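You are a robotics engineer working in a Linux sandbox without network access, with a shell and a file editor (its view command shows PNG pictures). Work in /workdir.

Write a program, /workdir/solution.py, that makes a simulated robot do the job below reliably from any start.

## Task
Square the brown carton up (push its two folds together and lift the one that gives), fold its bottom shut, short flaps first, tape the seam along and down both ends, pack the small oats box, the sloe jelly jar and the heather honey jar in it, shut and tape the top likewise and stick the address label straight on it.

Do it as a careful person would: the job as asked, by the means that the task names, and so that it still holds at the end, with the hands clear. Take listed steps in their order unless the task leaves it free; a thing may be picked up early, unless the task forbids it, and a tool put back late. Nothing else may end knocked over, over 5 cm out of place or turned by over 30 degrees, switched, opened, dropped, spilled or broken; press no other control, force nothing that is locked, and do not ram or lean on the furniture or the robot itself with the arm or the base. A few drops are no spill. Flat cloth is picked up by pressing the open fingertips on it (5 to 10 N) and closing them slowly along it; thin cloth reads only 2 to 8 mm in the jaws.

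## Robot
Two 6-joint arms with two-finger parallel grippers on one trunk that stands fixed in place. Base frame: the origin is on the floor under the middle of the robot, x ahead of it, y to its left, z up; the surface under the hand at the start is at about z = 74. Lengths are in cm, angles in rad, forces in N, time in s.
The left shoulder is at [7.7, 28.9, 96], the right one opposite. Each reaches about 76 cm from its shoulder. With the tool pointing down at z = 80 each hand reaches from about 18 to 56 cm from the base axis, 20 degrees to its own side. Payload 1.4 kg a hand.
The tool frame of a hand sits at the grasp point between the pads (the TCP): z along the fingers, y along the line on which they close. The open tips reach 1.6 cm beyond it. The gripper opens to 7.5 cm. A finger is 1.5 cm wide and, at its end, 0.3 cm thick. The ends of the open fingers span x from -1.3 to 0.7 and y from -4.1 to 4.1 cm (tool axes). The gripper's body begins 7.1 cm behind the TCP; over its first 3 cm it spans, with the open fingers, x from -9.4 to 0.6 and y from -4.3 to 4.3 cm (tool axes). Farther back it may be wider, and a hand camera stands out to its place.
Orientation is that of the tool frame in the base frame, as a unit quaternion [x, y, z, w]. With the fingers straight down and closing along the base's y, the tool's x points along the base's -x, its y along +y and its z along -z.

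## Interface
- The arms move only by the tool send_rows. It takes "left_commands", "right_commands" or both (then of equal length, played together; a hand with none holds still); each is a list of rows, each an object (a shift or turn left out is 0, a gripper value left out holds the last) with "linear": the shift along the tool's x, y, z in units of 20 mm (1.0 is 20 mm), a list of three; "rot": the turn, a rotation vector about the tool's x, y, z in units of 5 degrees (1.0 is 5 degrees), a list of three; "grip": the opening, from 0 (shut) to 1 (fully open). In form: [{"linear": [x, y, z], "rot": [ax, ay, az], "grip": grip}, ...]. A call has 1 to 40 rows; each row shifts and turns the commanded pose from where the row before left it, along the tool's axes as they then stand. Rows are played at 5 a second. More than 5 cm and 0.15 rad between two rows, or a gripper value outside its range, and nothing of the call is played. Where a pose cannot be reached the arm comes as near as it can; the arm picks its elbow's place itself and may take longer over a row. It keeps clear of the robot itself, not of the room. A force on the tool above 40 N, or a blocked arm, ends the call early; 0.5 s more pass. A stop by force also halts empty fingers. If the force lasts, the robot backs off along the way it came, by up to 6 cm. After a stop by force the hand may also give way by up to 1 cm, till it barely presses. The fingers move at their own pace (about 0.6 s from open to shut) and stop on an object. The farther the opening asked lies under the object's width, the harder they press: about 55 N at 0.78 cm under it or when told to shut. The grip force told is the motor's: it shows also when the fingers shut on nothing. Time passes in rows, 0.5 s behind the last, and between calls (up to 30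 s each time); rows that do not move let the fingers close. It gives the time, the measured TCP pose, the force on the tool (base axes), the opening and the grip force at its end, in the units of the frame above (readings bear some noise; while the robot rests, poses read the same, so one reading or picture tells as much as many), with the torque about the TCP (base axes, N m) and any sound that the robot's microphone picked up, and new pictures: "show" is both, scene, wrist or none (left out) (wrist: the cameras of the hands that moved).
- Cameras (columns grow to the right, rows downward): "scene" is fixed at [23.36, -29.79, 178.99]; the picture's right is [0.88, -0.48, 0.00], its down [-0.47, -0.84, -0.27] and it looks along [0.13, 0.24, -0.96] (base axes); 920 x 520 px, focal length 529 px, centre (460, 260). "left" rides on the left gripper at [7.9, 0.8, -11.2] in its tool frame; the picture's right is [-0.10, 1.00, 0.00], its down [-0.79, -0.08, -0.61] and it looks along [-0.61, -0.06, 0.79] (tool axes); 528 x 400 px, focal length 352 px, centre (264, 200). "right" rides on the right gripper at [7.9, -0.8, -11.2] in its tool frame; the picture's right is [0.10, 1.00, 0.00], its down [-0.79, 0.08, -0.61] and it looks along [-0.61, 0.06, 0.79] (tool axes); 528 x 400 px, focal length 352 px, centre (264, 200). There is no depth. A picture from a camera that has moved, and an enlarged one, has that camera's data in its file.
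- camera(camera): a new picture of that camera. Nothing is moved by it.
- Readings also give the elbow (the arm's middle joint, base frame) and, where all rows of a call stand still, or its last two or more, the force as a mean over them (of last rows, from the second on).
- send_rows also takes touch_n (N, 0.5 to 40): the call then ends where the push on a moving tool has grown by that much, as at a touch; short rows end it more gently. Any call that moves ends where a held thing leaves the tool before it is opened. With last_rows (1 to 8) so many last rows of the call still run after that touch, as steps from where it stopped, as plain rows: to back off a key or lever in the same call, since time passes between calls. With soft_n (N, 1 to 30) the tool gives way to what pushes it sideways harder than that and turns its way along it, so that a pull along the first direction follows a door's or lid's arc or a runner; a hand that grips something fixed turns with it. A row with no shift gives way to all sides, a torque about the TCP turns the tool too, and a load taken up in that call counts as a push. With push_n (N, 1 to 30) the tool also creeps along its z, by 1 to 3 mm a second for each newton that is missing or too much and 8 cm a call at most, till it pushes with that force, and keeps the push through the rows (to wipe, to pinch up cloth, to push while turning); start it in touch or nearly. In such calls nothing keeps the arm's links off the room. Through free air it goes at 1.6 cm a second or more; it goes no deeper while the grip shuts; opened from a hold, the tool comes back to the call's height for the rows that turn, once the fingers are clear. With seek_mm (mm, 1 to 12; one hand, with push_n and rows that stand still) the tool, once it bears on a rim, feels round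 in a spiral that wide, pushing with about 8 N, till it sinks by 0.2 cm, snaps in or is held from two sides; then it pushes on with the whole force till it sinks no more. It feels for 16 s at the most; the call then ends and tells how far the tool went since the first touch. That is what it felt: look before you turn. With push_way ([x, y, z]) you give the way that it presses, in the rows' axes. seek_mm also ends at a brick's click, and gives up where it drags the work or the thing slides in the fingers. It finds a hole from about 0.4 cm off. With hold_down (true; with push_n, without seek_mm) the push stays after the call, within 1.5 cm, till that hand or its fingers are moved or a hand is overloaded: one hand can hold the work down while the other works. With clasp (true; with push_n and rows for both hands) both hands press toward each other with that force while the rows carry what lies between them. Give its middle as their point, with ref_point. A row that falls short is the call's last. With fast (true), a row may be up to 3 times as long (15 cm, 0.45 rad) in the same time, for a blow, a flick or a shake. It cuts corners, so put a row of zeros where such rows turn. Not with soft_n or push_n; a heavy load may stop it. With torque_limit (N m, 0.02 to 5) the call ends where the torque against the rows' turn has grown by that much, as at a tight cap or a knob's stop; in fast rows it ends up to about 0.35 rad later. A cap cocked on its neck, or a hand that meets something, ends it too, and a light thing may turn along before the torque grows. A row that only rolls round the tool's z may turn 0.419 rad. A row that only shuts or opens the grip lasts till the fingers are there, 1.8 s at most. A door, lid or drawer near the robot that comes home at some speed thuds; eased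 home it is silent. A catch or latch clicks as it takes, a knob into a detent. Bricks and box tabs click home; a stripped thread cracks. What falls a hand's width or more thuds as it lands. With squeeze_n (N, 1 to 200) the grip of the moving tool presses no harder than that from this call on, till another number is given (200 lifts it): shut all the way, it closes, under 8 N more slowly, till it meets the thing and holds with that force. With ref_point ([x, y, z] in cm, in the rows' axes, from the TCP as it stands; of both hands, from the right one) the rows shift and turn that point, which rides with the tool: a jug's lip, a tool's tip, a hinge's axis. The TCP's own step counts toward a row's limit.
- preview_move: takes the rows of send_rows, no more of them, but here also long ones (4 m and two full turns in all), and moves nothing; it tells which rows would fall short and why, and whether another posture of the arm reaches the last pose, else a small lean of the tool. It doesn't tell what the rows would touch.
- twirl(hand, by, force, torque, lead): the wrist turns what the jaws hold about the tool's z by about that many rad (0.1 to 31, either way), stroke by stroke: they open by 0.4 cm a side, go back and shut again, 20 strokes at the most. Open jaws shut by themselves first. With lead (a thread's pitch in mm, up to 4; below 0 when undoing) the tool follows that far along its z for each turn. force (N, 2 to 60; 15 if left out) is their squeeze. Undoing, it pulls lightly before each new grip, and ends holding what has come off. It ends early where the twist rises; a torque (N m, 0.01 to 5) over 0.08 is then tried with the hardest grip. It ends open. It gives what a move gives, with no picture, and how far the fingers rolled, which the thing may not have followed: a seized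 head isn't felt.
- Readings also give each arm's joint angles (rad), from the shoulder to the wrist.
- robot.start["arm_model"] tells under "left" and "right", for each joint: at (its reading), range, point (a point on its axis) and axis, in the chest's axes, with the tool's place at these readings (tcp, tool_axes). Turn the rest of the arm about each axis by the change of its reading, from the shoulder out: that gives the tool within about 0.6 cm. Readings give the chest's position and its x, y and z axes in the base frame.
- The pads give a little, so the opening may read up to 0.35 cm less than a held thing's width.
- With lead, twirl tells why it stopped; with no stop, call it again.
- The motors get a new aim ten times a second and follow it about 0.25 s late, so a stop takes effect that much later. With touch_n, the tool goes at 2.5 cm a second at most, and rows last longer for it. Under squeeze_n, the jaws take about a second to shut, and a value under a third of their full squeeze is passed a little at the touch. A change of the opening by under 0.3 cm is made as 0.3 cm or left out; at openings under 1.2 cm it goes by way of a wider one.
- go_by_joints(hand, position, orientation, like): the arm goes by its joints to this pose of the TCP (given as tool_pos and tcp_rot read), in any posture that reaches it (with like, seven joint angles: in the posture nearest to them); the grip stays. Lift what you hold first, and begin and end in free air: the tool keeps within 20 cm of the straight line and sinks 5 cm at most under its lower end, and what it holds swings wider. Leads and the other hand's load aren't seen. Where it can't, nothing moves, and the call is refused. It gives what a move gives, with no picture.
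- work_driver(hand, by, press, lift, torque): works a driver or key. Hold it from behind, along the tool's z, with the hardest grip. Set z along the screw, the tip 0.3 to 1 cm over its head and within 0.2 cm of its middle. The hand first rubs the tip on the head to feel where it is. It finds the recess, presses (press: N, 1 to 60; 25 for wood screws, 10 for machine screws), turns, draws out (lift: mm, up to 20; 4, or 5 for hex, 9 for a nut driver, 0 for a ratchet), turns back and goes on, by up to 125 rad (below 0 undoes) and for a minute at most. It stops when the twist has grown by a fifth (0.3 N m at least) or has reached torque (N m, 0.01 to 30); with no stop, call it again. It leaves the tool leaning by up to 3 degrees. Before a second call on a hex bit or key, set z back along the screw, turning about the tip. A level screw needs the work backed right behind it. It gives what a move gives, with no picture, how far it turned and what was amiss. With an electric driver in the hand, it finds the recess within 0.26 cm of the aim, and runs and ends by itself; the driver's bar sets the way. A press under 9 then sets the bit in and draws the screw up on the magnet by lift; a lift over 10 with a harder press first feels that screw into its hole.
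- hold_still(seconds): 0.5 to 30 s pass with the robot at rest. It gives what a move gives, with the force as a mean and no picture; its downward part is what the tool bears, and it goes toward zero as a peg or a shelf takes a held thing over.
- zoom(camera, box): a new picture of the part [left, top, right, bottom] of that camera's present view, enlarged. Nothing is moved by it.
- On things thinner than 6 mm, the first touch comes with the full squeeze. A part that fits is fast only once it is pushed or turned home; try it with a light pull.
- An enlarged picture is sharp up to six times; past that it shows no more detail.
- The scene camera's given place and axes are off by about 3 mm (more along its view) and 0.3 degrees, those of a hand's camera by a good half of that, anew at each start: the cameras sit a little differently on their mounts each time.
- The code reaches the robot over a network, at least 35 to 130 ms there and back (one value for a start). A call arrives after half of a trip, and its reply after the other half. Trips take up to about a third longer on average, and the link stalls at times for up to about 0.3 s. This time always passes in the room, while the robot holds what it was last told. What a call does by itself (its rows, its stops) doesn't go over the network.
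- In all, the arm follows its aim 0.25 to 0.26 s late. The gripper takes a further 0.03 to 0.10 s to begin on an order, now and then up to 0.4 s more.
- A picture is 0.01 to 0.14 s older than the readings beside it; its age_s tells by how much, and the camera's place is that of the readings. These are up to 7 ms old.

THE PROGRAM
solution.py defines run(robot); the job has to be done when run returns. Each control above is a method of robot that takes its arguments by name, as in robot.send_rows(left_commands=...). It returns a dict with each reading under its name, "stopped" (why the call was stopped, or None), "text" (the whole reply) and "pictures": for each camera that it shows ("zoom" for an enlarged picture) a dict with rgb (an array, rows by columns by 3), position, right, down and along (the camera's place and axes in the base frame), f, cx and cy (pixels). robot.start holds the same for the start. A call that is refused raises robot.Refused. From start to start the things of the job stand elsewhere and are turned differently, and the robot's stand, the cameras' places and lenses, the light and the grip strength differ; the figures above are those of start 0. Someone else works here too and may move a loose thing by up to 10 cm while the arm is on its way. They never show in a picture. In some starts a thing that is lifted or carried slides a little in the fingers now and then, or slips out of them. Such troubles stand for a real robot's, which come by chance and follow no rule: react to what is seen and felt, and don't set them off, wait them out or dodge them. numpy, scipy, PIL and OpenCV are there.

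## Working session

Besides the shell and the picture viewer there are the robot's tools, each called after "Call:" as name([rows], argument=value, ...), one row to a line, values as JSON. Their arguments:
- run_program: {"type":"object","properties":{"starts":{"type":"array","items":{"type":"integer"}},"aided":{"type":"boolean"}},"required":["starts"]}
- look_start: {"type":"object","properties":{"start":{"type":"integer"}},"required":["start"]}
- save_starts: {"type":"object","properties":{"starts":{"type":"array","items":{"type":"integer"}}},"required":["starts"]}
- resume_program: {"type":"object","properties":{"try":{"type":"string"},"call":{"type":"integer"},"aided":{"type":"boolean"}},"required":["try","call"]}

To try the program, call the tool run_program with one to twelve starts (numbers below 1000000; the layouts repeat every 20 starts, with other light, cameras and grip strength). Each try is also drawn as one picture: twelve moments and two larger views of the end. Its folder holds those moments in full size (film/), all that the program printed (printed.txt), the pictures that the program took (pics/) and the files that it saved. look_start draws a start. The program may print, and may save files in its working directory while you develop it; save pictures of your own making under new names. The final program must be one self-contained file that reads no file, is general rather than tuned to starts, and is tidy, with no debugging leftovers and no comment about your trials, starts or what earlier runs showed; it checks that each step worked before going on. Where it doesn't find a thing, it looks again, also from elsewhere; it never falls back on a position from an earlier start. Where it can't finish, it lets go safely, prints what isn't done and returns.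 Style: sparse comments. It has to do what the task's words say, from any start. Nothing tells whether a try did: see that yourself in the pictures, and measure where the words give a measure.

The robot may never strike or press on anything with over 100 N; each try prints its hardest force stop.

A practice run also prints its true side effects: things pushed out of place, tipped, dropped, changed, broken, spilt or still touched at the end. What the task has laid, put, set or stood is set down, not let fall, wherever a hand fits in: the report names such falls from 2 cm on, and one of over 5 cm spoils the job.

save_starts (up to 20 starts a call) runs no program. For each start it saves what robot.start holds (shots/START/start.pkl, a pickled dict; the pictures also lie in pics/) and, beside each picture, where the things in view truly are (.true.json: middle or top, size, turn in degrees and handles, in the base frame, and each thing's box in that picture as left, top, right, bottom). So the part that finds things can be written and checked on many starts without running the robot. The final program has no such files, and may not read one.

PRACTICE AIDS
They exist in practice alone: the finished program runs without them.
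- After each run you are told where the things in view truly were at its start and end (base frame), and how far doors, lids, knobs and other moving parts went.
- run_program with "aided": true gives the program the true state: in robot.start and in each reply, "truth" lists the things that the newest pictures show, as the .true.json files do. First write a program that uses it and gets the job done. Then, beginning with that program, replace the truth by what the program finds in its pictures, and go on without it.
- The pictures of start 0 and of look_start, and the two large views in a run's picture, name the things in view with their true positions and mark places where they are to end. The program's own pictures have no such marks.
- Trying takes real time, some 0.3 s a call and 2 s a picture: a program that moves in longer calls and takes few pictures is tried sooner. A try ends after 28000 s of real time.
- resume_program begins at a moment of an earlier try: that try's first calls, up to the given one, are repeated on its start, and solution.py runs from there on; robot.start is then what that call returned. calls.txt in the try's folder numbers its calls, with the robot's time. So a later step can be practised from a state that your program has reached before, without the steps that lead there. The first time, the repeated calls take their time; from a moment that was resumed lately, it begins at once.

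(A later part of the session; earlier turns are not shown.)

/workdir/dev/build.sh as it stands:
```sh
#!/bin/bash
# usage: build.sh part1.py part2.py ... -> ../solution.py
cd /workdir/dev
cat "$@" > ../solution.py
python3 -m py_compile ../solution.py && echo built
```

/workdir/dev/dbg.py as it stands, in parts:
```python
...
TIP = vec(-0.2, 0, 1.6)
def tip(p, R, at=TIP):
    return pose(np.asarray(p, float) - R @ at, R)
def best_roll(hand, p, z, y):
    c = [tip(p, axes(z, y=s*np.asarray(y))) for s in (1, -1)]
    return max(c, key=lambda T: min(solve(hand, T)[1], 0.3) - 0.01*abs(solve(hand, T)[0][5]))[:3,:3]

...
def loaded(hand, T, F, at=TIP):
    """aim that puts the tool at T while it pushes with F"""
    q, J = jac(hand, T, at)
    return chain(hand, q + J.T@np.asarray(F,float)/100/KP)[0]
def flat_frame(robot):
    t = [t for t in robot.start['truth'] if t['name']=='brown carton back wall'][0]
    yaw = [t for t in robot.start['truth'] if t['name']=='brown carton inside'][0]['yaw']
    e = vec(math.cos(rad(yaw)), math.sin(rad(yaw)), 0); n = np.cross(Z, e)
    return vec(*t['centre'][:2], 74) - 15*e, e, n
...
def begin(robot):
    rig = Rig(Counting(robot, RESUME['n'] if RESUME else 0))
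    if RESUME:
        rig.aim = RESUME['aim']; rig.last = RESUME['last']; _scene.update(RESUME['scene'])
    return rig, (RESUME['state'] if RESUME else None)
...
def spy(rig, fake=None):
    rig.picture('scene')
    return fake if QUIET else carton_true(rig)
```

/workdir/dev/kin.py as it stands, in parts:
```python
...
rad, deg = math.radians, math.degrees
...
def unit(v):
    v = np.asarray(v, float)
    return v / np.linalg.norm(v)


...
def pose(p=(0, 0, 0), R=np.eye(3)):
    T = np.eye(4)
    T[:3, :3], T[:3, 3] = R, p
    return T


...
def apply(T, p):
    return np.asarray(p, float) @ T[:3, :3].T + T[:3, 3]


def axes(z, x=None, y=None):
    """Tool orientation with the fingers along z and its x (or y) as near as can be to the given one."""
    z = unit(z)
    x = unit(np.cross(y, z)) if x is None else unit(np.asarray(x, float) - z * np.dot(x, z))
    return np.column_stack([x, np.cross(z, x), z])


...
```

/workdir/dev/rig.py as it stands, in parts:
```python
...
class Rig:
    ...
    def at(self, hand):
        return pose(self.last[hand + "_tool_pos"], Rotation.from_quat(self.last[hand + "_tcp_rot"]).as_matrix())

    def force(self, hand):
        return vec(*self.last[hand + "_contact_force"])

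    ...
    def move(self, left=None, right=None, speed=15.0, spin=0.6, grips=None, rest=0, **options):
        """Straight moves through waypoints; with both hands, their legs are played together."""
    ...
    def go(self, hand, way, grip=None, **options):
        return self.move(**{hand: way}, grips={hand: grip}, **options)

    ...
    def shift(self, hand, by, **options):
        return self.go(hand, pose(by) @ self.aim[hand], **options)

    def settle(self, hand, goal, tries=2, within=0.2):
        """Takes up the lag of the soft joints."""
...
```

View /workdir/pics/z.jpg

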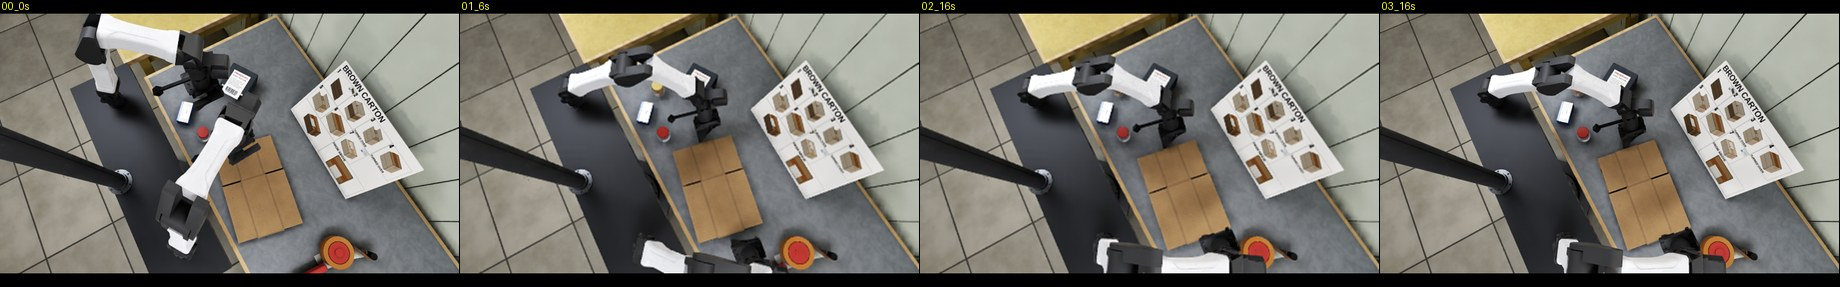

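```bash
cd /workdir/dev; cat > e7.py <<'EOF'

def run(robot):
    rig, st = begin(robot)
    c, e, n = flat_frame(robot)
    RL = best_roll('left', c-11*e, -Z*math.cos(rad(40)) + e*math.sin(rad(40)), e)
    first = True
    for tilt, h in ((0,0.2),(15,0.3),(30,0.2),(30,0.6)):
        A, C = c-11*e, c+26*e
        RR = axes(-Z*math.cos(rad(tilt)) + unit(-e+0.3*n)*math.sin(rad(tilt)), y=-e)
        (rig.swing if first else rig.move)(left=tip(A-1.0*e+4*Z, RL), right=tip(C+1.6*e+4*Z, RR), grips={'left':0,'right':0}); first = False
        rig.move(left=[tip(A-1.0*e+1*Z, RL), loaded('left',tip(A-1.0*e+0.2*Z, RL),-7*Z)], right=[tip(C+1.6*e+1*Z, RR), loaded('right',tip(C+1.6*e+0.2*Z, RR),-5*Z)], speed=8)
        p = apply(rig.at('right'),TIP); PL = rig.at('left')
        G = tip(C+1.6*e+(p[2]-74+h)*Z, RR); rig.go('right', pose(0.2*Z)@G, speed=4); rig.settle('right',G,2,0.15)
        rig.shift('right',-3.2*e, speed=4)
        P = rig.at('right'); print('== tilt',tilt,'h',h,'got',round(apply(P,TIP)[2]-p[2],2))
        rig.move(left=loaded('left',PL,8*e-7*Z), right=loaded('right',P,-8*e), speed=6); P = rig.at('right')
        for F in (12,18,24,31):
            rig.move(left=loaded('left',PL,F*e-7*Z), right=loaded('right',pose(1.8*Z)@P,-F*(e+0.06*Z)), speed=6)
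            print(' F',F,np.round(rig.force('right')),np.round(rig.force('left')),'dz %.2f %.2f'%(apply(rig.at('right'),TIP)[2]-p[2], apply(rig.at('left'),TIP)[2]-apply(PL,TIP)[2]),rig.last['stopped'],end='')
            o,a,b,cc,th,_ = spy(rig,(c+7.5*e,e,Z,n,0.03,{}))
            if th > rad(4): break
        rig.move(left=[loaded('left',PL,-5*Z),pose(-0.5*e+2*Z)@PL], right=[P,pose(1.5*e+1*Z)@P], speed=8)
        o,a,b,cc,th,_ = spy(rig,(c+7.5*e,e,Z,n,0.03,{}))
        e = unit(a*[1,1,0]); n = np.cross(Z,e); c = o-7.5*e*math.cos(th); c[2] = 74
EOF
./build.sh kin.py rig.py dbg.py e7.py && python3 mock.py 0 | grep -i mock
```

```text
built
 F 12 [-0.  0.  0.] [ 0.  0. -0.] dz 5.71 -0.24 None F 18 [-0.  0.  0.] [ 0.  0. -0.] dz 7.00 1.32 None F 24 [-0.  0.  0.] [ 0.  0. -0.] dz 8.40 3.00 None F 31 [-0.  0.  0.] [ 0.  0. -0.] dz 10.14 5.07 Nonemock time 63 calls 64
```

Call:
run_program(starts=[0], aided=true)

```text
start 0: the program ran to its end; ended at 53 s after 48 calls; force stops 0; side effects: none; picture: runs/018_start0/film.png
truly, at the start (base frame, cm): brown carton middle [39.6, -16.6, 74.2], turned -102.0 degrees; small oats box middle [27.4, 16.5, 75.8], turned 49.0 degrees; brown carton inside top [35.2, -15.6, 81.8], turned -102.0 degrees; sloe jelly jar middle [29.7, 4.3, 77.1], turned 36.0 degrees; heather honey jar middle [37.1, 23.5, 77.1], turned -93.0 degrees; address label middle [51.0, 15.4, 81.5], turned -59.0 degrees; brown carton left bottom flap middle [32.0, -11.3, 74.8], turned to 0.0 degrees (shut 90.0, open 0.0); brown carton front bottom flap middle [30.9, -14.6, 74.2], turned to 0.0 degrees (shut 90.0, open 0.0); brown carton left wall middle [40.3, -13.1, 74.8], turned to 2.0 degrees (shut 90.0, open 0.0); brown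 carton left top flap middle [48.6, -15.0, 74.8], turned to 0.0 degrees (shut 90.0, open 0.0); brown carton back bottom flap middle [27.7, -29.3, 75.1], turned to 0.0 degrees (shut 90.0, open 0.0); brown carton front top flap middle [48.2, -18.5, 74.2], turned to 0.0 degrees (shut 90.0, open 0.0); label feeder middle [53.2, 16.7, 77.7], turned -59.0 degrees; brown carton back wall middle [36.3, -31.2, 75.1], turned to 178.0 degrees (shut 90.0, open 0.0); brown carton back top flap middle [45.0, -33.1, 75.1], turned to 0.0 degrees (shut 90.0, open 0.0)
truly, at the end (base frame, cm): brown carton middle [39.6, -12.8, 74.2], turned -99.0 degrees; small oats box middle [27.4, 16.5, 75.8], turned 49.0 degrees; brown carton inside top [35.2, -12.1, 81.8], turned -99.0 degrees; sloe jelly jar middle [29.7, 4.3, 77.1], turned 36.0 degrees; heather honey jar middle [37.1, 23.5, 77.1], turned -93.0 degrees; address label middle [51.0, 15.4, 81.5], turned -59.0 degrees; brown carton left wall middle [40.2, -9.3, 74.8], turned to 2.0 degrees (shut 90.0, open 0.0); brown carton right wall middle [36.6, -31.1, 74.4], turned to 2.0 degrees (shut 90.0, open 0.0); brown carton left bottom flap middle [31.8, -8.0, 74.8], turned to 0.0 degrees (shut 90.0, open 0.0); brown carton right bottom flap middle [28.2, -29.7, 74.4], turned to -0.0 degrees (shut 90.0, open 0.0); brown carton left top flap middle [48.6, -10.7, 74.8], turned to 0.0 degrees (shut 90.0, open 0.0); brown carton back wall middle [37.2, -27.6, 75.1], turned to 178.0 degrees (shut 90.0, open 0.0); brown carton front bottom flap middle [30.8, -11.4, 74.2], turned to 0.0 degrees (shut 90.0, open 0.0); brown carton back bottom flap middle [28.4, -26.2, 75.1], turned to 0.0 degrees (shut 90.0, open 0.0); brown carton front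 top flap middle [48.4, -14.2, 74.2], turned to 0.0 degrees (shut 90.0, open 0.0); brown carton back top flap middle [46.0, -29.0, 75.1], turned to 0.0 degrees (shut 90.0, open 0.0)
truly, parts that move: brown carton left bottom flap turns from 90 (shut) to 0 (open) degrees: 0 at the start, 0 to 0 on the way, 0 at the end; brown carton front bottom flap turns from 90 (shut) to 0 (open) degrees: 0 at the start, 0 to 0 on the way, 0 at the end; brown carton left wall turns from 90 (shut) to 0 (open) degrees: 2 at the start, 2 to 8.2 on the way, 2 at the end; brown carton left top flap turns from 90 (shut) to 0 (open) degrees: 0 at the start, 0 to 0 on the way, 0 at the end; brown carton back bottom flap turns from 90 (shut) to 0 (open) degrees: 0 at the start, 0 to 0 on the way, 0 at the end; brown carton front top flap turns from 90 (shut) to 0 (open) degrees: 0 at the start, 0 to 0 on the way, 0 at the end; brown carton back wall turns from 90 (shut) to 0 (open) degrees: 178 at the start, 171.8 to 178 on the way, 178 at the end; brown carton back top flap turns from 90 (shut) to 0 (open) degrees: 0 at the start, 0 to 0 on the way, 0 at the end
== tilt 0 h 0.2 got 0.22
 F 12 [ -2. -10.  -0.] [ 0. 13.  8.] dz 1.32 0.18 None   carton o[ 37.9 -22.8  75.1] yaw-101 c[ 0.98 -0.19  0.  ] th2.0 cost0.01 fB=0 kB=0 lB=0 fT=0 kT=0 lT=0
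 F 18 [ -2. -16.  -1.] [ 4. 16.  7.] dz 1.54 0.32 None   carton o[ 37.9 -22.7  75.3] yaw-101 c[ 0.98 -0.19  0.  ] th6.9 cost0.01 fB=0 kB=0 lB=0 fT=0 kT=0 lT=0
   carton o[ 38.  -22.8  74.6] yaw-101 c[ 0.98 -0.19  0.  ] th2.0 cost0.01 fB=0 kB=0 lB=0 fT=0 kT=0 lT=0
== tilt 15 h 0.3 got 0.46
 F 12 [ -1. -12.  -2.] [ 3. 10.  6.] dz 1.79 0.27 None   carton o[ 38.1 -21.9  75.3] yaw-101 c[ 0.98 -0.18 -0.  ] th2.3 cost0.02 fB=0 kB=0 lB=0 fT=0 kT=0 lT=0
 F 18 [ -1. -18.  -0.] [ 1. 17.  7.] dz 2.01 0.32 None   carton o[ 38.1 -21.9  75.4] yaw-101 c[ 0.98 -0.18 -0.  ] th7.8 cost0.01 fB=0 kB=0 lB=0 fT=0 kT=0 lT=0
   carton o[ 38.3 -22.   74.6] yaw-100 c[ 0.99 -0.17 -0.  ] th2.0 cost0.02 fB=0 kB=0 lB=0 fT=0 kT=0 lT=0
== tilt 30 h 0.2 got 0.06
 F 12 [ -1. -11.  -1.] [-1. 11.  8.] dz 1.70 0.21 None   carton o[ 38.4 -21.2  75.4] yaw-100 c[ 0.98 -0.17  0.  ] th2.1 cost0.01 fB=0 kB=0 lB=0 fT=0 kT=0 lT=0
 F 18 [ -3. -16.   0.] [ 1. 18.  7.] dz 1.76 0.32 None   carton o[ 38.3 -21.1  75.4] yaw-100 c[ 0.98 -0.18 -0.  ] th2.0 cost0.01 fB=0 kB=0 lB=0 fT=0 kT=0 lT=0
 F 24 [ -2. -24.  -0.] [ 5. 21.  8.] dz 1.82 0.48 None   carton o[ 38.3 -21.1  75.4] yaw-100 c[ 0.98 -0.18 -0.  ] th8.2 cost0.01 fB=0 kB=0 lB=0 fT=0 kT=0 lT=0
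   carton o[ 38.3 -21.1  74.6] yaw-100 c[ 0.99 -0.17 -0.  ] th2.0 cost0.01 fB=0 kB=0 lB=0 fT=0 kT=0 lT=0
== tilt 30 h 0.6 got 0.76
 F 12 [ -1. -11.  -1.] [ 4. 10.  8.] dz 2.27 0.24 None   carton o[ 38.4 -20.1  75.3] yaw-99 c[ 0.99 -0.16 -0.  ] th7.4 cost0.02 fB=0 kB=0 lB=0 fT=0 kT=0 lT=0
   carton o[ 38.4 -20.2  74.6] yaw-99 c[ 0.99 -0.16 -0.  ] th2.0 cost0.01 fB=0 kB=0 lB=0 fT=0 kT=0 lT=0
```

```bash
cd /workdir; ls; ls dev; cat dev/kin.py dev/rig.py
```

```text
__pycache__
dev
pics
runs
shots
solution.py
start0
build.sh
dbg.py
e1.py
e2.py
e3.py
e4.py
e5.py
e6.py
e7.py
e_open.py
gfit.py
kin.py
lay.py
m.sh
mock.py
mont.py
p.sh
res.py
resume.py
rig.py
s1.py
s2.py
tools.py
import math
import numpy as np
import cv2
from scipy.spatial.transform import Rotation

TABLE = 74.0
X, Y, Z = np.eye(3)
rad, deg = math.radians, math.degrees


def vec(*a):
    return np.array(a, float)


def unit(v):
    v = np.asarray(v, float)
    return v / np.linalg.norm(v)


def wrap(a, period=2 * math.pi):
    return (a + period / 2) % period - period / 2


def turn(axis, angle):
    return Rotation.from_rotvec(unit(axis) * angle).as_matrix()


def rotvec(R):
    return Rotation.from_matrix(R).as_rotvec()


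def pose(p=(0, 0, 0), R=np.eye(3)):
    T = np.eye(4)
    T[:3, :3], T[:3, 3] = R, p
    return T


def inv(T):
    return pose(-T[:3, :3].T @ T[:3, 3], T[:3, :3].T)


def apply(T, p):
    return np.asarray(p, float) @ T[:3, :3].T + T[:3, 3]


def axes(z, x=None, y=None):
    """Tool orientation with the fingers along z and its x (or y) as near as can be to the given one."""
    z = unit(z)
    x = unit(np.cross(y, z)) if x is None else unit(np.asarray(x, float) - z * np.dot(x, z))
    return np.column_stack([x, np.cross(z, x), z])


def blend(A, B, s):
    R = A[:3, :3] @ Rotation.from_rotvec(s * rotvec(A[:3, :3].T @ B[:3, :3])).as_matrix()
    return pose(A[:3, 3] + s * (B[:3, 3] - A[:3, 3]), R)


def gap(A, B):
    return np.linalg.norm(A[:3, 3] - B[:3, 3]), np.linalg.norm(rotvec(A[:3, :3].T @ B[:3, :3]))


# ---------------------------------------------------------------- arm kinematics

UPPER, FORE, BEND, LINK, HAND, OFFSET = 26.4, 25.22, 0.2402, 7.39, 16.68, 4.4
LOW = vec(-2.58, -1.535, 0.035, -1.535, 0.035, -2.059)
HIGH = vec(3.02, 2.059, 3.054, 1.535, 3.106, 2.059)
SIDE = {"left": 1.0, "right": -1.0}


def chain(hand, q):
    """Tool pose and the shoulder, elbow, wrist and hand-joint places for joint angles q."""
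    s = SIDE[hand]
    out = vec(math.cos(q[0]), -s * math.sin(q[0]), 0)
    side = np.cross(Z, out)
    lean = lambda a: math.sin(a) * out + math.cos(a) * Z
    shoulder = vec(6, 30 * s, 96) + 2 * out
    elbow = shoulder + UPPER * lean(q[1])
    wrist = elbow + FORE * lean(q[1] + q[2] - BEND)
    d = lean(q[1] + q[2] + q[3])
    joint = wrist + LINK * d
    x0 = np.cross(side, d)
    z = math.sin(q[4]) * d - s * math.cos(q[4]) * side
    x = math.cos(q[5]) * x0 - s * math.sin(q[5]) * np.cross(z, x0)
    return pose(joint + HAND * z + OFFSET * x, np.column_stack([x, np.cross(z, x), z])), (shoulder, elbow, wrist, joint)


def solve(hand, T):
    """Joint angles for a tool pose and the least room to any limit (below 0: out of reach)."""
    s = SIDE[hand]
    x, z = T[:3, 0], T[:3, 2]
    joint = T[:3, 3] - OFFSET * x - HAND * z - vec(6, 30 * s, 96)
    a = math.atan2(joint[1], joint[0])
    out = vec(math.cos(a), math.sin(a), 0)
    side = vec(-out[1], out[0], 0)
    pitch = wrap(math.atan2(z @ out, z[2]) - 2.4) + 2.4
    d = math.sin(pitch) * out + math.cos(pitch) * Z
    r, h = joint @ out - 2 - LINK * math.sin(pitch), joint[2] - LINK * math.cos(pitch)
    reach = math.hypot(r, h)
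    inner = math.acos(max(-1, min(1, (reach ** 2 - UPPER ** 2 - FORE ** 2) / (2 * UPPER * FORE))))
    q1 = wrap(math.atan2(r, h) - 1) + 1 - math.atan2(FORE * math.sin(inner), UPPER + FORE * math.cos(inner))
    x0 = np.cross(side, d)
    q = vec(-s * a, q1, inner + BEND, pitch - q1 - inner - BEND, math.atan2(z @ d, -s * (z @ side)),
            math.atan2(-s * (x @ np.cross(z, x0)), x @ x0))
    room = min((q - LOW).min(), (HIGH - q).min(), (UPPER + FORE - 0.5 - reach) / 10)
    return q, room


# ---------------------------------------------------------------- motion

DOWN = axes(-Z, x=-X)
OPENING = 7.5


class Failed(Exception):
    pass


class Rig:
    """Keeps both arms' commanded poses and turns waypoints into rows."""

    def __init__(self, robot):
        self.robot, self.last = robot, robot.start
        self.aim = {h: self.at(h) for h in SIDE}
        self.opening = {h: None for h in SIDE}

    def at(self, hand):
        return pose(self.last[hand + "_tool_pos"], Rotation.from_quat(self.last[hand + "_tcp_rot"]).as_matrix())

    def force(self, hand):
        return vec(*self.last[hand + "_contact_force"])

    def width(self, hand):
        return self.last[hand + "_width"]

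    def play(self, paths, grips=None, **options):
        """Plays one pose a row for each hand. Gives the reason of a stop, or None."""
        n = max(len(p) for p in paths.values())
        paths = {h: [self.aim[h]] + list(p) + [p[-1]] * (n - len(p)) for h, p in paths.items()}
        for first in range(0, n, 40):
            call = {}
            for h, path in paths.items():
                rows = []
                for i in range(first, min(first + 40, n)):
                    step = inv(path[i]) @ path[i + 1]
                    row = {"linear": (step[:3, 3] / 2).tolist(), "rot": (rotvec(step[:3, :3]) / rad(5)).tolist()}
                    if grips and grips.get(h) is not None:
                        g = grips[h][min(i, len(grips[h]) - 1)] if np.ndim(grips[h]) else grips[h]
                        row["grip"] = float(np.clip(g / OPENING, 0, 1))
                    rows.append(row)
                call[h + "_commands"] = rows
            self.last = self.robot.send_rows(**call, **options)
            stop = self.last["stopped"] or ("out of reach" if "out of reach" in self.last["text"] else None)
            for h, path in paths.items():
                part = path[first:first + 41]
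                self.aim[h] = self.nearest(h, part) if stop else part[-1]
            if "commanded pose is now the measured one" in self.last["text"]:
                self.aim = {h: self.at(h) for h in SIDE}
            if stop:
                return stop
        return None

    def nearest(self, hand, path):
        here = self.at(hand)
        fine = [blend(a, b, s) for a, b in zip(path, path[1:]) for s in np.linspace(0, 1, 11)]
        return min(fine, key=lambda T: gap(T, here)[0] + 5 * gap(T, here)[1])

    def move(self, left=None, right=None, speed=15.0, spin=0.6, grips=None, rest=0, **options):
        """Straight moves through waypoints; with both hands, their legs are played together."""
        ways = {h: [w] if np.ndim(w) == 2 else list(w) for h, w in (("left", left), ("right", right)) if w is not None}
        legs = max(len(w) for w in ways.values())
        paths, at = {h: [] for h in ways}, dict(self.aim)
        for k in range(legs):
            to = {h: w[min(k, len(w) - 1)] for h, w in ways.items()}
            n = max(max(gap(at[h], to[h])[0] / min(speed / 5, 4.9), gap(at[h], to[h])[1] / min(spin / 5, 0.147)) for h in ways)
            n = max(1, math.ceil(n - 1e-6))
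            for h in ways:
                paths[h] += [blend(at[h], to[h], (i + 1) / n) for i in range(n)]
            at.update(to)
        for h in paths:
            paths[h] += [paths[h][-1]] * rest
        return self.play(paths, grips, **options)

    def go(self, hand, way, grip=None, **options):
        return self.move(**{hand: way}, grips={hand: grip}, **options)

    def swing(self, left=None, right=None, grips=None, speed=22.0, **options):
        """Moves through waypoints by the joints."""
        ways = {}
        for h, w in (("left", left), ("right", right)):
            if w is not None:
                qs = [np.clip(solve(h, T)[0], LOW, HIGH) for T in [self.aim[h]] + ([w] if np.ndim(w) == 2 else list(w))]
                fine = [blend(self.aim[h], chain(h, qs[0])[0], s) for s in np.linspace(0, 1, 21)]
                fine += [chain(h, a + (b - a) * s)[0] for a, b in zip(qs, qs[1:]) for s in np.linspace(0, 1, 101)]
                path, at = [], self.aim[h]
                for T, after in zip(fine, fine[1:]):
                    d, a = gap(at, after)
                    if d > speed / 5 or a > 0.14:
                        path.append(T)
                        at = T
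                ways[h] = path + [fine[-1]]
        return self.play(ways, grips, **options)

    def jaws(self, hand, opening, **options):
        return self.play({hand: [self.aim[hand]] * 2}, {hand: opening}, **options)

    def shift(self, hand, by, **options):
        return self.go(hand, pose(by) @ self.aim[hand], **options)

    def settle(self, hand, goal, tries=2, within=0.2):
        """Takes up the lag of the soft joints."""
        for _ in range(tries):
            here = self.at(hand)
            d, a = gap(here, goal)
            if d < within and a < 0.02:
                break
            aim = self.aim[hand]
            self.go(hand, pose(aim[:3, 3] + goal[:3, 3] - here[:3, 3], goal[:3, :3] @ here[:3, :3].T @ aim[:3, :3]))

    def picture(self, camera, box=None):
        if box is None:
            return self.robot.camera(camera=camera)["pictures"][camera]
        return self.robot.zoom(camera=camera, box=[int(round(b)) for b in box])["pictures"]["zoom"]


def project(pic, p):
    d = np.asarray(p, float) - pic["position"]
    depth = d @ pic["along"]
    return np.stack([pic["cx"] + pic["f"] * (d @ pic["right"]) / depth, pic["cy"] + pic["f"] * (d @ pic["down"]) / depth], -1)


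def ray(pic, uv):
    uv = np.asarray(uv, float)
    return (pic["along"] + (uv[..., :1] - pic["cx"]) / pic["f"] * pic["right"] + (uv[..., 1:] - pic["cy"]) / pic["f"] * pic["down"])


def on_level(pic, uv, z):
    d = ray(pic, uv)
    return pic["position"] + d * (z - pic["position"][2]) / d[..., 2:]


def mount(hand):
    s = SIDE[hand]
    return vec(7.9, 0.8 * s, -11.2), axes(vec(-0.61, -0.06 * s, 0.79), x=vec(-0.10 * s, 1, 0))
```

```bash
cd /workdir/dev; cat dbg.py; cat e6.py; cat e7.py; cat e_open.py; cat build.sh m.sh p.sh res.py
```

```text
import pickle, os
np.set_printoptions(precision=2, suppress=True, linewidth=160)
QUIET = False
def show(rig, tag, hands=('left','right')):
    if QUIET: return
    s = f"[{rig.last['time']:.1f}] {tag}"
    for h in hands:
        T, C = rig.at(h), rig.aim[h]
        s += f" | {h[0]} {np.round(T[:3,3],1)} e{np.round(T[:3,3]-C[:3,3],1)} r{deg(gap(T,C)[1]):.1f} F{np.round(rig.force(h)).astype(int)} w{rig.width(h):.2f}"
    if rig.last['stopped']: s += ' STOP ' + rig.last['stopped'][:110]
    t = rig.last['text']
    for line in t.split('\n'):
        if not (line.startswith(('time','left_','right_','chest','left joints','right joints','stopped'))): s += ' // ' + line[:200]
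    print(s)
_scene = {}
def snap(rig, c, span=50):
    if 'p' not in _scene:
        _scene['p'] = rig.robot.start.get('pictures',{}).get('scene') or rig.picture('scene')
    p = _scene['p']
    u, v = project(p, c); k = p['f'] / ((np.asarray(c)-p['position'])@p['along']) * span / 2
    kx = k*920/520
    u = np.clip(u, min(kx,460), 920-min(kx,460)); v = np.clip(v, min(k,260), 520-min(k,260))
    return rig.picture('scene', [max(0,u-kx), max(0,v-k), min(920,u+kx), min(520,v+k)])
def truth(rig, name, fresh=None):
    src = fresh if fresh is not None else rig.last
    for t in src.get('truth') or []:
        if t['name'] == name: return t
def carton_state(rig, tag=''):
    if QUIET: return
    T = rig.robot.zoom(camera='scene', box=[0,0,920,520]).get('truth') if False else rig._truth
    s = tag
    for t in T:
        n = t['name']
        if n == 'brown carton': s += f" front{t['centre']} yaw{t['yaw']} tilt{t['tilt']}"
        elif n.startswith('brown carton') and 'now' in t: s += ' ' + ''.join(w[0] if w not in('bottom','top','back') else {'bottom':'B','top':'T','back':'k'}[w] for w in n.split()[2:]) + f"={t['now']:.1f}"
        elif n == 'red tape gun': s += f" gun{t['centre']} yaw{t['yaw']} tilt{t['tilt']}"
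    print('   truth:', s)
LOG = []
def _pic(self, camera, box=None):
    r = self.robot.camera(camera=camera) if box is None else self.robot.zoom(camera=camera, box=[int(round(b)) for b in box])
    self._truth = r.get('truth') or []
    LOG.append({'cam':camera,'truth':self._truth,'left':self.at('left'),'right':self.at('right'),'aim':dict(self.aim),'last':{k:v for k,v in self.last.items() if k!='pictures'}})
    if not QUIET: pickle.dump(LOG, open('log.pkl','wb'))
    return r['pictures'][camera if box is None else 'zoom']
Rig.picture = _pic
def view_pose(hand, target, dirs, dists=(24,28,20,32), row=90):
    """best reachable tool pose whose camera sees target at the given row, looking along one of dirs"""
    p, Rm = mount(hand)
    best = None
    for d in dirs:
        d = unit(d)
        for dist in dists:
            for roll in np.arange(0, 360, 15):
                x0 = np.cross(d, Z) if abs(d[2]) < 0.99 else Y
                Rc = axes(d, x=turn(d, rad(roll)) @ x0) @ turn(X, -math.atan((200-row)/352))
                R = Rc @ Rm.T
                T = pose(np.asarray(target) - d*dist - R @ p, R)
                q, room = solve(hand, T)
                low = min(apply(T, vec(a,b,c))[2] for a,b,c in [(0,4,2),(0,-4,2),(-9.4,4.5,-7),(-9.4,-4.5,-7),(9,0,-11)])
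                sc = min(room,0.3) - 0.02*abs(q[5]) - 0.002*abs(dist-dists[0]) - max(0, 78-low)
                if best is None or sc > best[0]: best = (sc, T)
    if best[0] < -0.04: print('  ! view pose poor', best[0])
    return best[1]
TIP = vec(-0.2, 0, 1.6)
def tip(p, R, at=TIP):
    return pose(np.asarray(p, float) - R @ at, R)
def best_roll(hand, p, z, y):
    c = [tip(p, axes(z, y=s*np.asarray(y))) for s in (1, -1)]
    return max(c, key=lambda T: min(solve(hand, T)[1], 0.3) - 0.01*abs(solve(hand, T)[0][5]))[:3,:3]

def choose(hand, points, z, y=None, x=None, cone=25, at=TIP):
    """orientation near the wanted one that keeps room at all points"""
    best = None
    for R0 in ([axes(z, y=s*np.asarray(y)) for s in (1,-1)] if y is not None else [axes(z, x=x)]):
        for a in np.linspace(-cone, cone, 7):
            for b in np.linspace(-cone, cone, 7):
                for c in (-cone, 0, cone):
                    rv = np.radians([a,b,c]); R = R0 @ Rotation.from_rotvec(rv).as_matrix()
                    sc = min(0.2, min(solve(hand, tip(p, R, at))[1] for p in points))*5 - np.linalg.norm(rv)
                    if best is None or sc > best[0]: best = (sc, R)
    return best[1]

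KP = vec(80,80,80,10,10,10)
def jac(hand, T, at):
    q = solve(hand, T)[0]; p = apply(chain(hand,q)[0], at)
    return q, np.column_stack([(apply(chain(hand, q+1e-4*d)[0], at)-p)/1e-4 for d in np.eye(6)])
def loaded(hand, T, F, at=TIP):
    """aim that puts the tool at T while it pushes with F"""
    q, J = jac(hand, T, at)
    return chain(hand, q + J.T@np.asarray(F,float)/100/KP)[0]
def flat_frame(robot):
    t = [t for t in robot.start['truth'] if t['name']=='brown carton back wall'][0]
    yaw = [t for t in robot.start['truth'] if t['name']=='brown carton inside'][0]['yaw']
    e = vec(math.cos(rad(yaw)), math.sin(rad(yaw)), 0); n = np.cross(Z, e)
    return vec(*t['centre'][:2], 74) - 15*e, e, n
def peek(rig, tag=''):
    rig.picture('scene'); carton_state(rig, tag)

RESUME = None
class Counting:
    def __init__(s, robot, n=0):
        s.r, s.n, s.start, s.Refused = robot, n, robot.start, robot.Refused
    def __getattr__(s, name):
        f = getattr(s.r, name)
        def g(**k):
            out = f(**k); s.n += 1
            return out
        return g
def begin(robot):
    rig = Rig(Counting(robot, RESUME['n'] if RESUME else 0))
    if RESUME:
        rig.aim = RESUME['aim']; rig.last = RESUME['last']; _scene.update(RESUME['scene'])
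    return rig, (RESUME['state'] if RESUME else None)
def ck(rig, name, state=None):
    if QUIET: return
    sc = {'p': {k:v for k,v in _scene['p'].items() if k!='rgb'}} if 'p' in _scene else {}
    pickle.dump({'n':rig.robot.n,'aim':rig.aim,'last':{k:v for k,v in rig.last.items() if k!='pictures'},'state':state,'scene':sc,'name':name}, open(f'ck_{name}.pkl','wb'))
    print(f'-- ck {name} call {rig.robot.n}')
def thing(rig, name):
    for t in (getattr(rig,'_truth',None) or []) + (rig.robot.start.get('truth') or []):
        if t['name'] == name: return t
def others(rig, skip=('brown carton','small oats','sloe','heather','label feeder')):
    if QUIET: return
    for t in rig._truth:
        if not t['name'].startswith(skip): print('     ', {k:v for k,v in t.items() if k not in ('box',)})
from scipy.optimize import least_squares
def gun_true(g, guess):
    def res(x):
        R=Rotation.from_rotvec(x).as_matrix()@guess[:3,:3]
        h=np.array(g['handles'][0]); c=np.array(g['centre'])
        half=np.abs(R[2])@vec(30.7,12.5,5.8)/2
        return np.r_[(R@vec(9.4,1.65,0)-(c-h))/0.1, wrap(math.atan2(R[1,0],R[0,0])-rad(g['yaw']))*57/0.4*math.hypot(R[0,0],R[1,0]), (deg(math.acos(np.clip(R[2,2],-1,1)))-g['tilt'])/0.4, (2*half-(g['foot_top_z'][1]-g['foot_top_z'][0]))/0.1]
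    s=least_squares(res,np.zeros(3)+1e-3)
    return pose(g['handles'][0],Rotation.from_rotvec(s.x).as_matrix()@guess[:3,:3])
def burdened(hand, T, loads):
    """aim that puts the tool at T under outside forces [(point in tool axes, force)]"""
    q = solve(hand, T)[0]; tau = np.zeros(6)
    for at, F in loads:
        tau += jac(hand, T, at)[1].T @ np.asarray(F,float)/100
    return chain(hand, q - tau/KP)[0]

def carton_true(rig):
    """frame (a: left to right, b: front to back, c) and wall angle from the truth of the newest picture"""
    T = {t['name'][13:]:t for t in rig._truth if t['name'].startswith('brown carton')}
    th = [t['now'] if k != 'back wall' else 180-t['now'] for k,t in T.items() if k.endswith('wall')]
    def parts(x):
        a, b, c = Rotation.from_rotvec(x[3:6]).as_matrix().T; c = -c
        s = a*math.cos(x[6]) + b*math.sin(x[6]); m = a*math.sin(x[6]) - b*math.cos(x[6])
        W = {'front':(-7.5*s,-b,5.08),'back':(7.5*s,b,5.08),'left':(-11*a,-m,4.62),'right':(11*a,m,4.62)}
        out = []
        for k,t in T.items():
            w = k.split()
            if k == '': out.append(x[:3]+W['front'][0]+0.175*W['front'][1]-t['centre'])
            elif k.endswith('wall'): out.append(x[:3]+W[w[0]][0]+0.175*W[w[0]][1]-t['centre'])
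            elif k.endswith('flap'):
                up = c if w[1]=='top' else -c; o,nrm,h = W[w[0]]; f = rad(t['now'])
                out.append(x[:3]+o+h*up+3.8*(up*math.cos(f)-nrm*math.sin(f))+0.175*(nrm*math.cos(f)+up*math.sin(f))-t['centre'])
        return np.r_[np.concatenate(out), [10*(x[6]-rad(v)) for v in th]]
    best = min((least_squares(parts, np.r_[40,-20,82,r,1.3]) for r in Rotation.random(6,random_state=1).as_rotvec()), key=lambda s:s.cost)
    a, b, c = Rotation.from_rotvec(best.x[3:6]).as_matrix().T
    flaps = {k.split()[0][0].replace('b','k')+k.split()[1][0].upper():t['now'] for k,t in T.items() if k.endswith('flap')}
    print(f"   carton o{np.round(best.x[:3],1)} yaw{deg(math.atan2(a[1],a[0])):.0f} c{np.round(-c,2)} th{deg(best.x[6]):.1f} cost{best.cost:.2f}", ' '.join(f'{k}={v:.0f}' for k,v in sorted(flaps.items(), key=lambda kv:kv[0][::-1])))
    return best.x[:3], a, b, -c, best.x[6], flaps
def spy(rig, fake=None):
    rig.picture('scene')
    return fake if QUIET else carton_true(rig)

def run(robot):
    rig, st = begin(robot)
    c, e, n = flat_frame(robot)
    RL, RR = open_up(rig, c, e, n); show(rig,'open'); spy(rig)
    P = rig.at('right'); B = c+21*e
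    rig.move(left=[pose(-3*e+2*Z)@rig.aim['left'], pose(-8*e+14*Z)@rig.aim['left']], right=[pose(7*e+1.5*Z)@P, pose(17*e+1*Z)@P], speed=10)
    rig.shift('right', 5*Z)
    o, a, b, cc, th, fl = spy(rig, (vec(40,-28,80), e, Z, n, rad(55), {}))
    ck(rig,'lying')
    if th < 0.3: return
    hinge = o + 7.5*(a*math.cos(th)+b*math.sin(th)) - 5.08*cc + 0.17*b
    def pinch(hinge, tilt, sgn, depth=3.6, off=0):
        z = cc*math.cos(rad(tilt)) - Z*math.sin(rad(tilt)); up = np.cross(z, -a); up *= np.sign(up@(Z+cc))
        return pose(hinge - depth*z + off*up, axes(z, x=sgn*a))
    goal = vec(42,-26,74); foot = goal - 6.8*cc
    over = lambda be: foot + (13.6*math.sin(rad(be))-17.6*math.cos(rad(be)))*cc + (17.6*math.sin(rad(be))+13.6*math.cos(rad(be)))*Z
    best = None
    for hand in SIDE:
        for sgn in (1,-1):
            for tilt in (35,45,55):
                way = [pinch(hinge,tilt,sgn,10,-2.5), pinch(hinge,tilt,sgn,3.6,-2.0), pinch(hinge,tilt,sgn), pinch(over(52)+0.5*Z,72,sgn), pinch(over(65),78,sgn), pinch(over(78),83,sgn), pinch(over(90),85,sgn)]
                sc = min(0.25, min(solve(hand,T)[1] for T in way)) - tilt/500
                if best is None or sc > best[0]: best = (sc, hand, sgn, tilt, way)
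    sc, hand, sgn, tilt, way = best; print(sc, hand, sgn, tilt)
    rig.swing(**{hand:[pose(8*Z)@way[0]]}, grips={hand:7.5})
    rig.go(hand, way[:2], speed=8); show(rig,'in',(hand,)); snap(rig, o, 50); rig.picture(hand)
    rig.go(hand, way[2], speed=5); rig.jaws(hand, 0, squeeze_n=25); show(rig,'pinch',(hand,)); spy(rig)
    rig.go(hand, way[3], speed=8); spy(rig)
    rig.go(hand, way[4], speed=8); show(rig,'hang',(hand,)); spy(rig); snap(rig, o+5*Z, 55)
    rig.go(hand, way[5], speed=5); spy(rig); rig.go(hand, way[6], speed=4); show(rig,'down',(hand,)); spy(rig)
    rig.jaws(hand, 4); rig.go(hand, pinch(over(90)+1*Z,65,sgn,10)); rig.swing(**{hand:chain(hand,vec(-0.4,-0.3,1.75,1.3,1.3,-1.0))[0]}); spy(rig); snap(rig, goal+15*Z, 45)
    ck(rig,'stand')

def run(robot):
    rig, st = begin(robot)
    c, e, n = flat_frame(robot)
    RL = best_roll('left', c-11*e, -Z*math.cos(rad(40)) + e*math.sin(rad(40)), e)
    first = True
    for tilt, h in ((0,0.2),(15,0.3),(30,0.2),(30,0.6)):
        A, C = c-11*e, c+26*e
        RR = axes(-Z*math.cos(rad(tilt)) + unit(-e+0.3*n)*math.sin(rad(tilt)), y=-e)
        (rig.swing if first else rig.move)(left=tip(A-1.0*e+4*Z, RL), right=tip(C+1.6*e+4*Z, RR), grips={'left':0,'right':0}); first = False
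        rig.move(left=[tip(A-1.0*e+1*Z, RL), loaded('left',tip(A-1.0*e+0.2*Z, RL),-7*Z)], right=[tip(C+1.6*e+1*Z, RR), loaded('right',tip(C+1.6*e+0.2*Z, RR),-5*Z)], speed=8)
        p = apply(rig.at('right'),TIP); PL = rig.at('left')
        G = tip(C+1.6*e+(p[2]-74+h)*Z, RR); rig.go('right', pose(0.2*Z)@G, speed=4); rig.settle('right',G,2,0.15)
        rig.shift('right',-3.2*e, speed=4)
        P = rig.at('right'); print('== tilt',tilt,'h',h,'got',round(apply(P,TIP)[2]-p[2],2))
        rig.move(left=loaded('left',PL,8*e-7*Z), right=loaded('right',P,-8*e), speed=6); P = rig.at('right')
        for F in (12,18,24,31):
            rig.move(left=loaded('left',PL,F*e-7*Z), right=loaded('right',pose(1.8*Z)@P,-F*(e+0.06*Z)), speed=6)
            print(' F',F,np.round(rig.force('right')),np.round(rig.force('left')),'dz %.2f %.2f'%(apply(rig.at('right'),TIP)[2]-p[2], apply(rig.at('left'),TIP)[2]-apply(PL,TIP)[2]),rig.last['stopped'],end='')
            o,a,b,cc,th,_ = spy(rig,(c+7.5*e,e,Z,n,0.03,{}))
            if th > rad(4): break
        rig.move(left=[loaded('left',PL,-5*Z),pose(-0.5*e+2*Z)@PL], right=[P,pose(1.5*e+1*Z)@P], speed=8)
        o,a,b,cc,th,_ = spy(rig,(c+7.5*e,e,Z,n,0.03,{}))
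        e = unit(a*[1,1,0]); n = np.cross(Z,e); c = o-7.5*e*math.cos(th); c[2] = 74

def open_up(rig, c, e, n):
    A, B, C = c - 11*e, c + 11*e, c + 26*e
    RL = best_roll('left', A, -Z*math.cos(rad(38)) + e*math.sin(rad(38)), e)
    RR = axes(-Z*math.cos(rad(35)) + unit(-e+0.3*n)*math.sin(rad(35)), y=-e)
    hook = vec(-0.2, -3.75, 1.6)
    rig.swing(left=tip(A-1.2*e+7*Z, RL), right=tip(C+1.8*e+6*Z, RR, hook), grips={'left':0,'right':7.5})
    rig.move(left=[tip(A-1.2*e+1*Z, RL), loaded('left',tip(A-1.2*e+0.2*Z, RL),-7*Z)], right=[tip(C+1.8*e+1*Z, RR, hook), loaded('right',tip(C+1.8*e+0.2*Z, RR, hook),-5*Z,hook)], speed=8)
    show(rig,'down')
    p = apply(rig.at('right'),hook); PL = rig.at('left'); print('tips', p-C, apply(PL,TIP)-A)
    G = tip(C+1.8*e+(p[2]-74+0.2)*Z, RR, hook); rig.go('right', pose(0.3*Z)@G, speed=4); rig.settle('right',G,2,0.15)
    show(rig,'set'); print('tip', apply(rig.at('right'),hook)-C)
    rig.shift('right',-3*e, speed=4); show(rig,'in'); print('tip', apply(rig.at('right'),hook)-C)
    P = rig.at('right')
    rs = []
    for a,F in ((2,8),(8,8),(20,6),(35,4),(55,3),(75,3),(90,3),(102,3)):
        d = 15*(e*(math.cos(rad(a))-math.cos(rad(2))) + Z*(math.sin(rad(a))-math.sin(rad(2))))
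        dia = unit(22*e + 15*(e*math.cos(rad(a))+Z*math.sin(rad(a))))
        rs.append(loaded('right',pose(d)@P,-F*dia,hook))
    rig.move(left=[loaded('left',PL,4*e-7*Z)], right=rs[:3], speed=6, spin=0.3); show(rig,'20'); spy(rig)
    rig.move(right=rs[3:], speed=8, spin=0.3)
    return RL, RR
#!/bin/bash
# usage: build.sh part1.py part2.py ... -> ../solution.py
cd /workdir/dev
cat "$@" > ../solution.py
python3 -m py_compile ../solution.py && echo built
#!/bin/bash
# m.sh cols width [glob-pattern [slice]] : montage of the latest run's pictures
R=${RUN:-$(ls -d /workdir/runs/* | sort -V | tail -1)}
cd $R/pics
F=$(ls ${3:-*.png} | grep -v '^000_' | sort -V | sed -n "${4:-1,\$}p")
python3 /workdir/dev/mont.py z $1 $2 $F
#!/bin/bash
R=${RUN:-$(ls -d /workdir/runs/* | sort -V | tail -1)}
cut -c1-${2:-260} $R/printed.txt | head -${1:-100}
import sys,glob,pickle,base64
run=glob.glob('/workdir/runs/%03d_*'%int(sys.argv[1]))[0]
b=open(f'{run}/ck_{sys.argv[2]}.pkl','rb').read()
open('/workdir/dev/resume.py','w').write(f"import base64\nRESUME = pickle.loads(base64.b64decode({base64.b64encode(b)!r}))\n")
print(run.split('/')[-1], 'call', pickle.loads(b)['n'])
```

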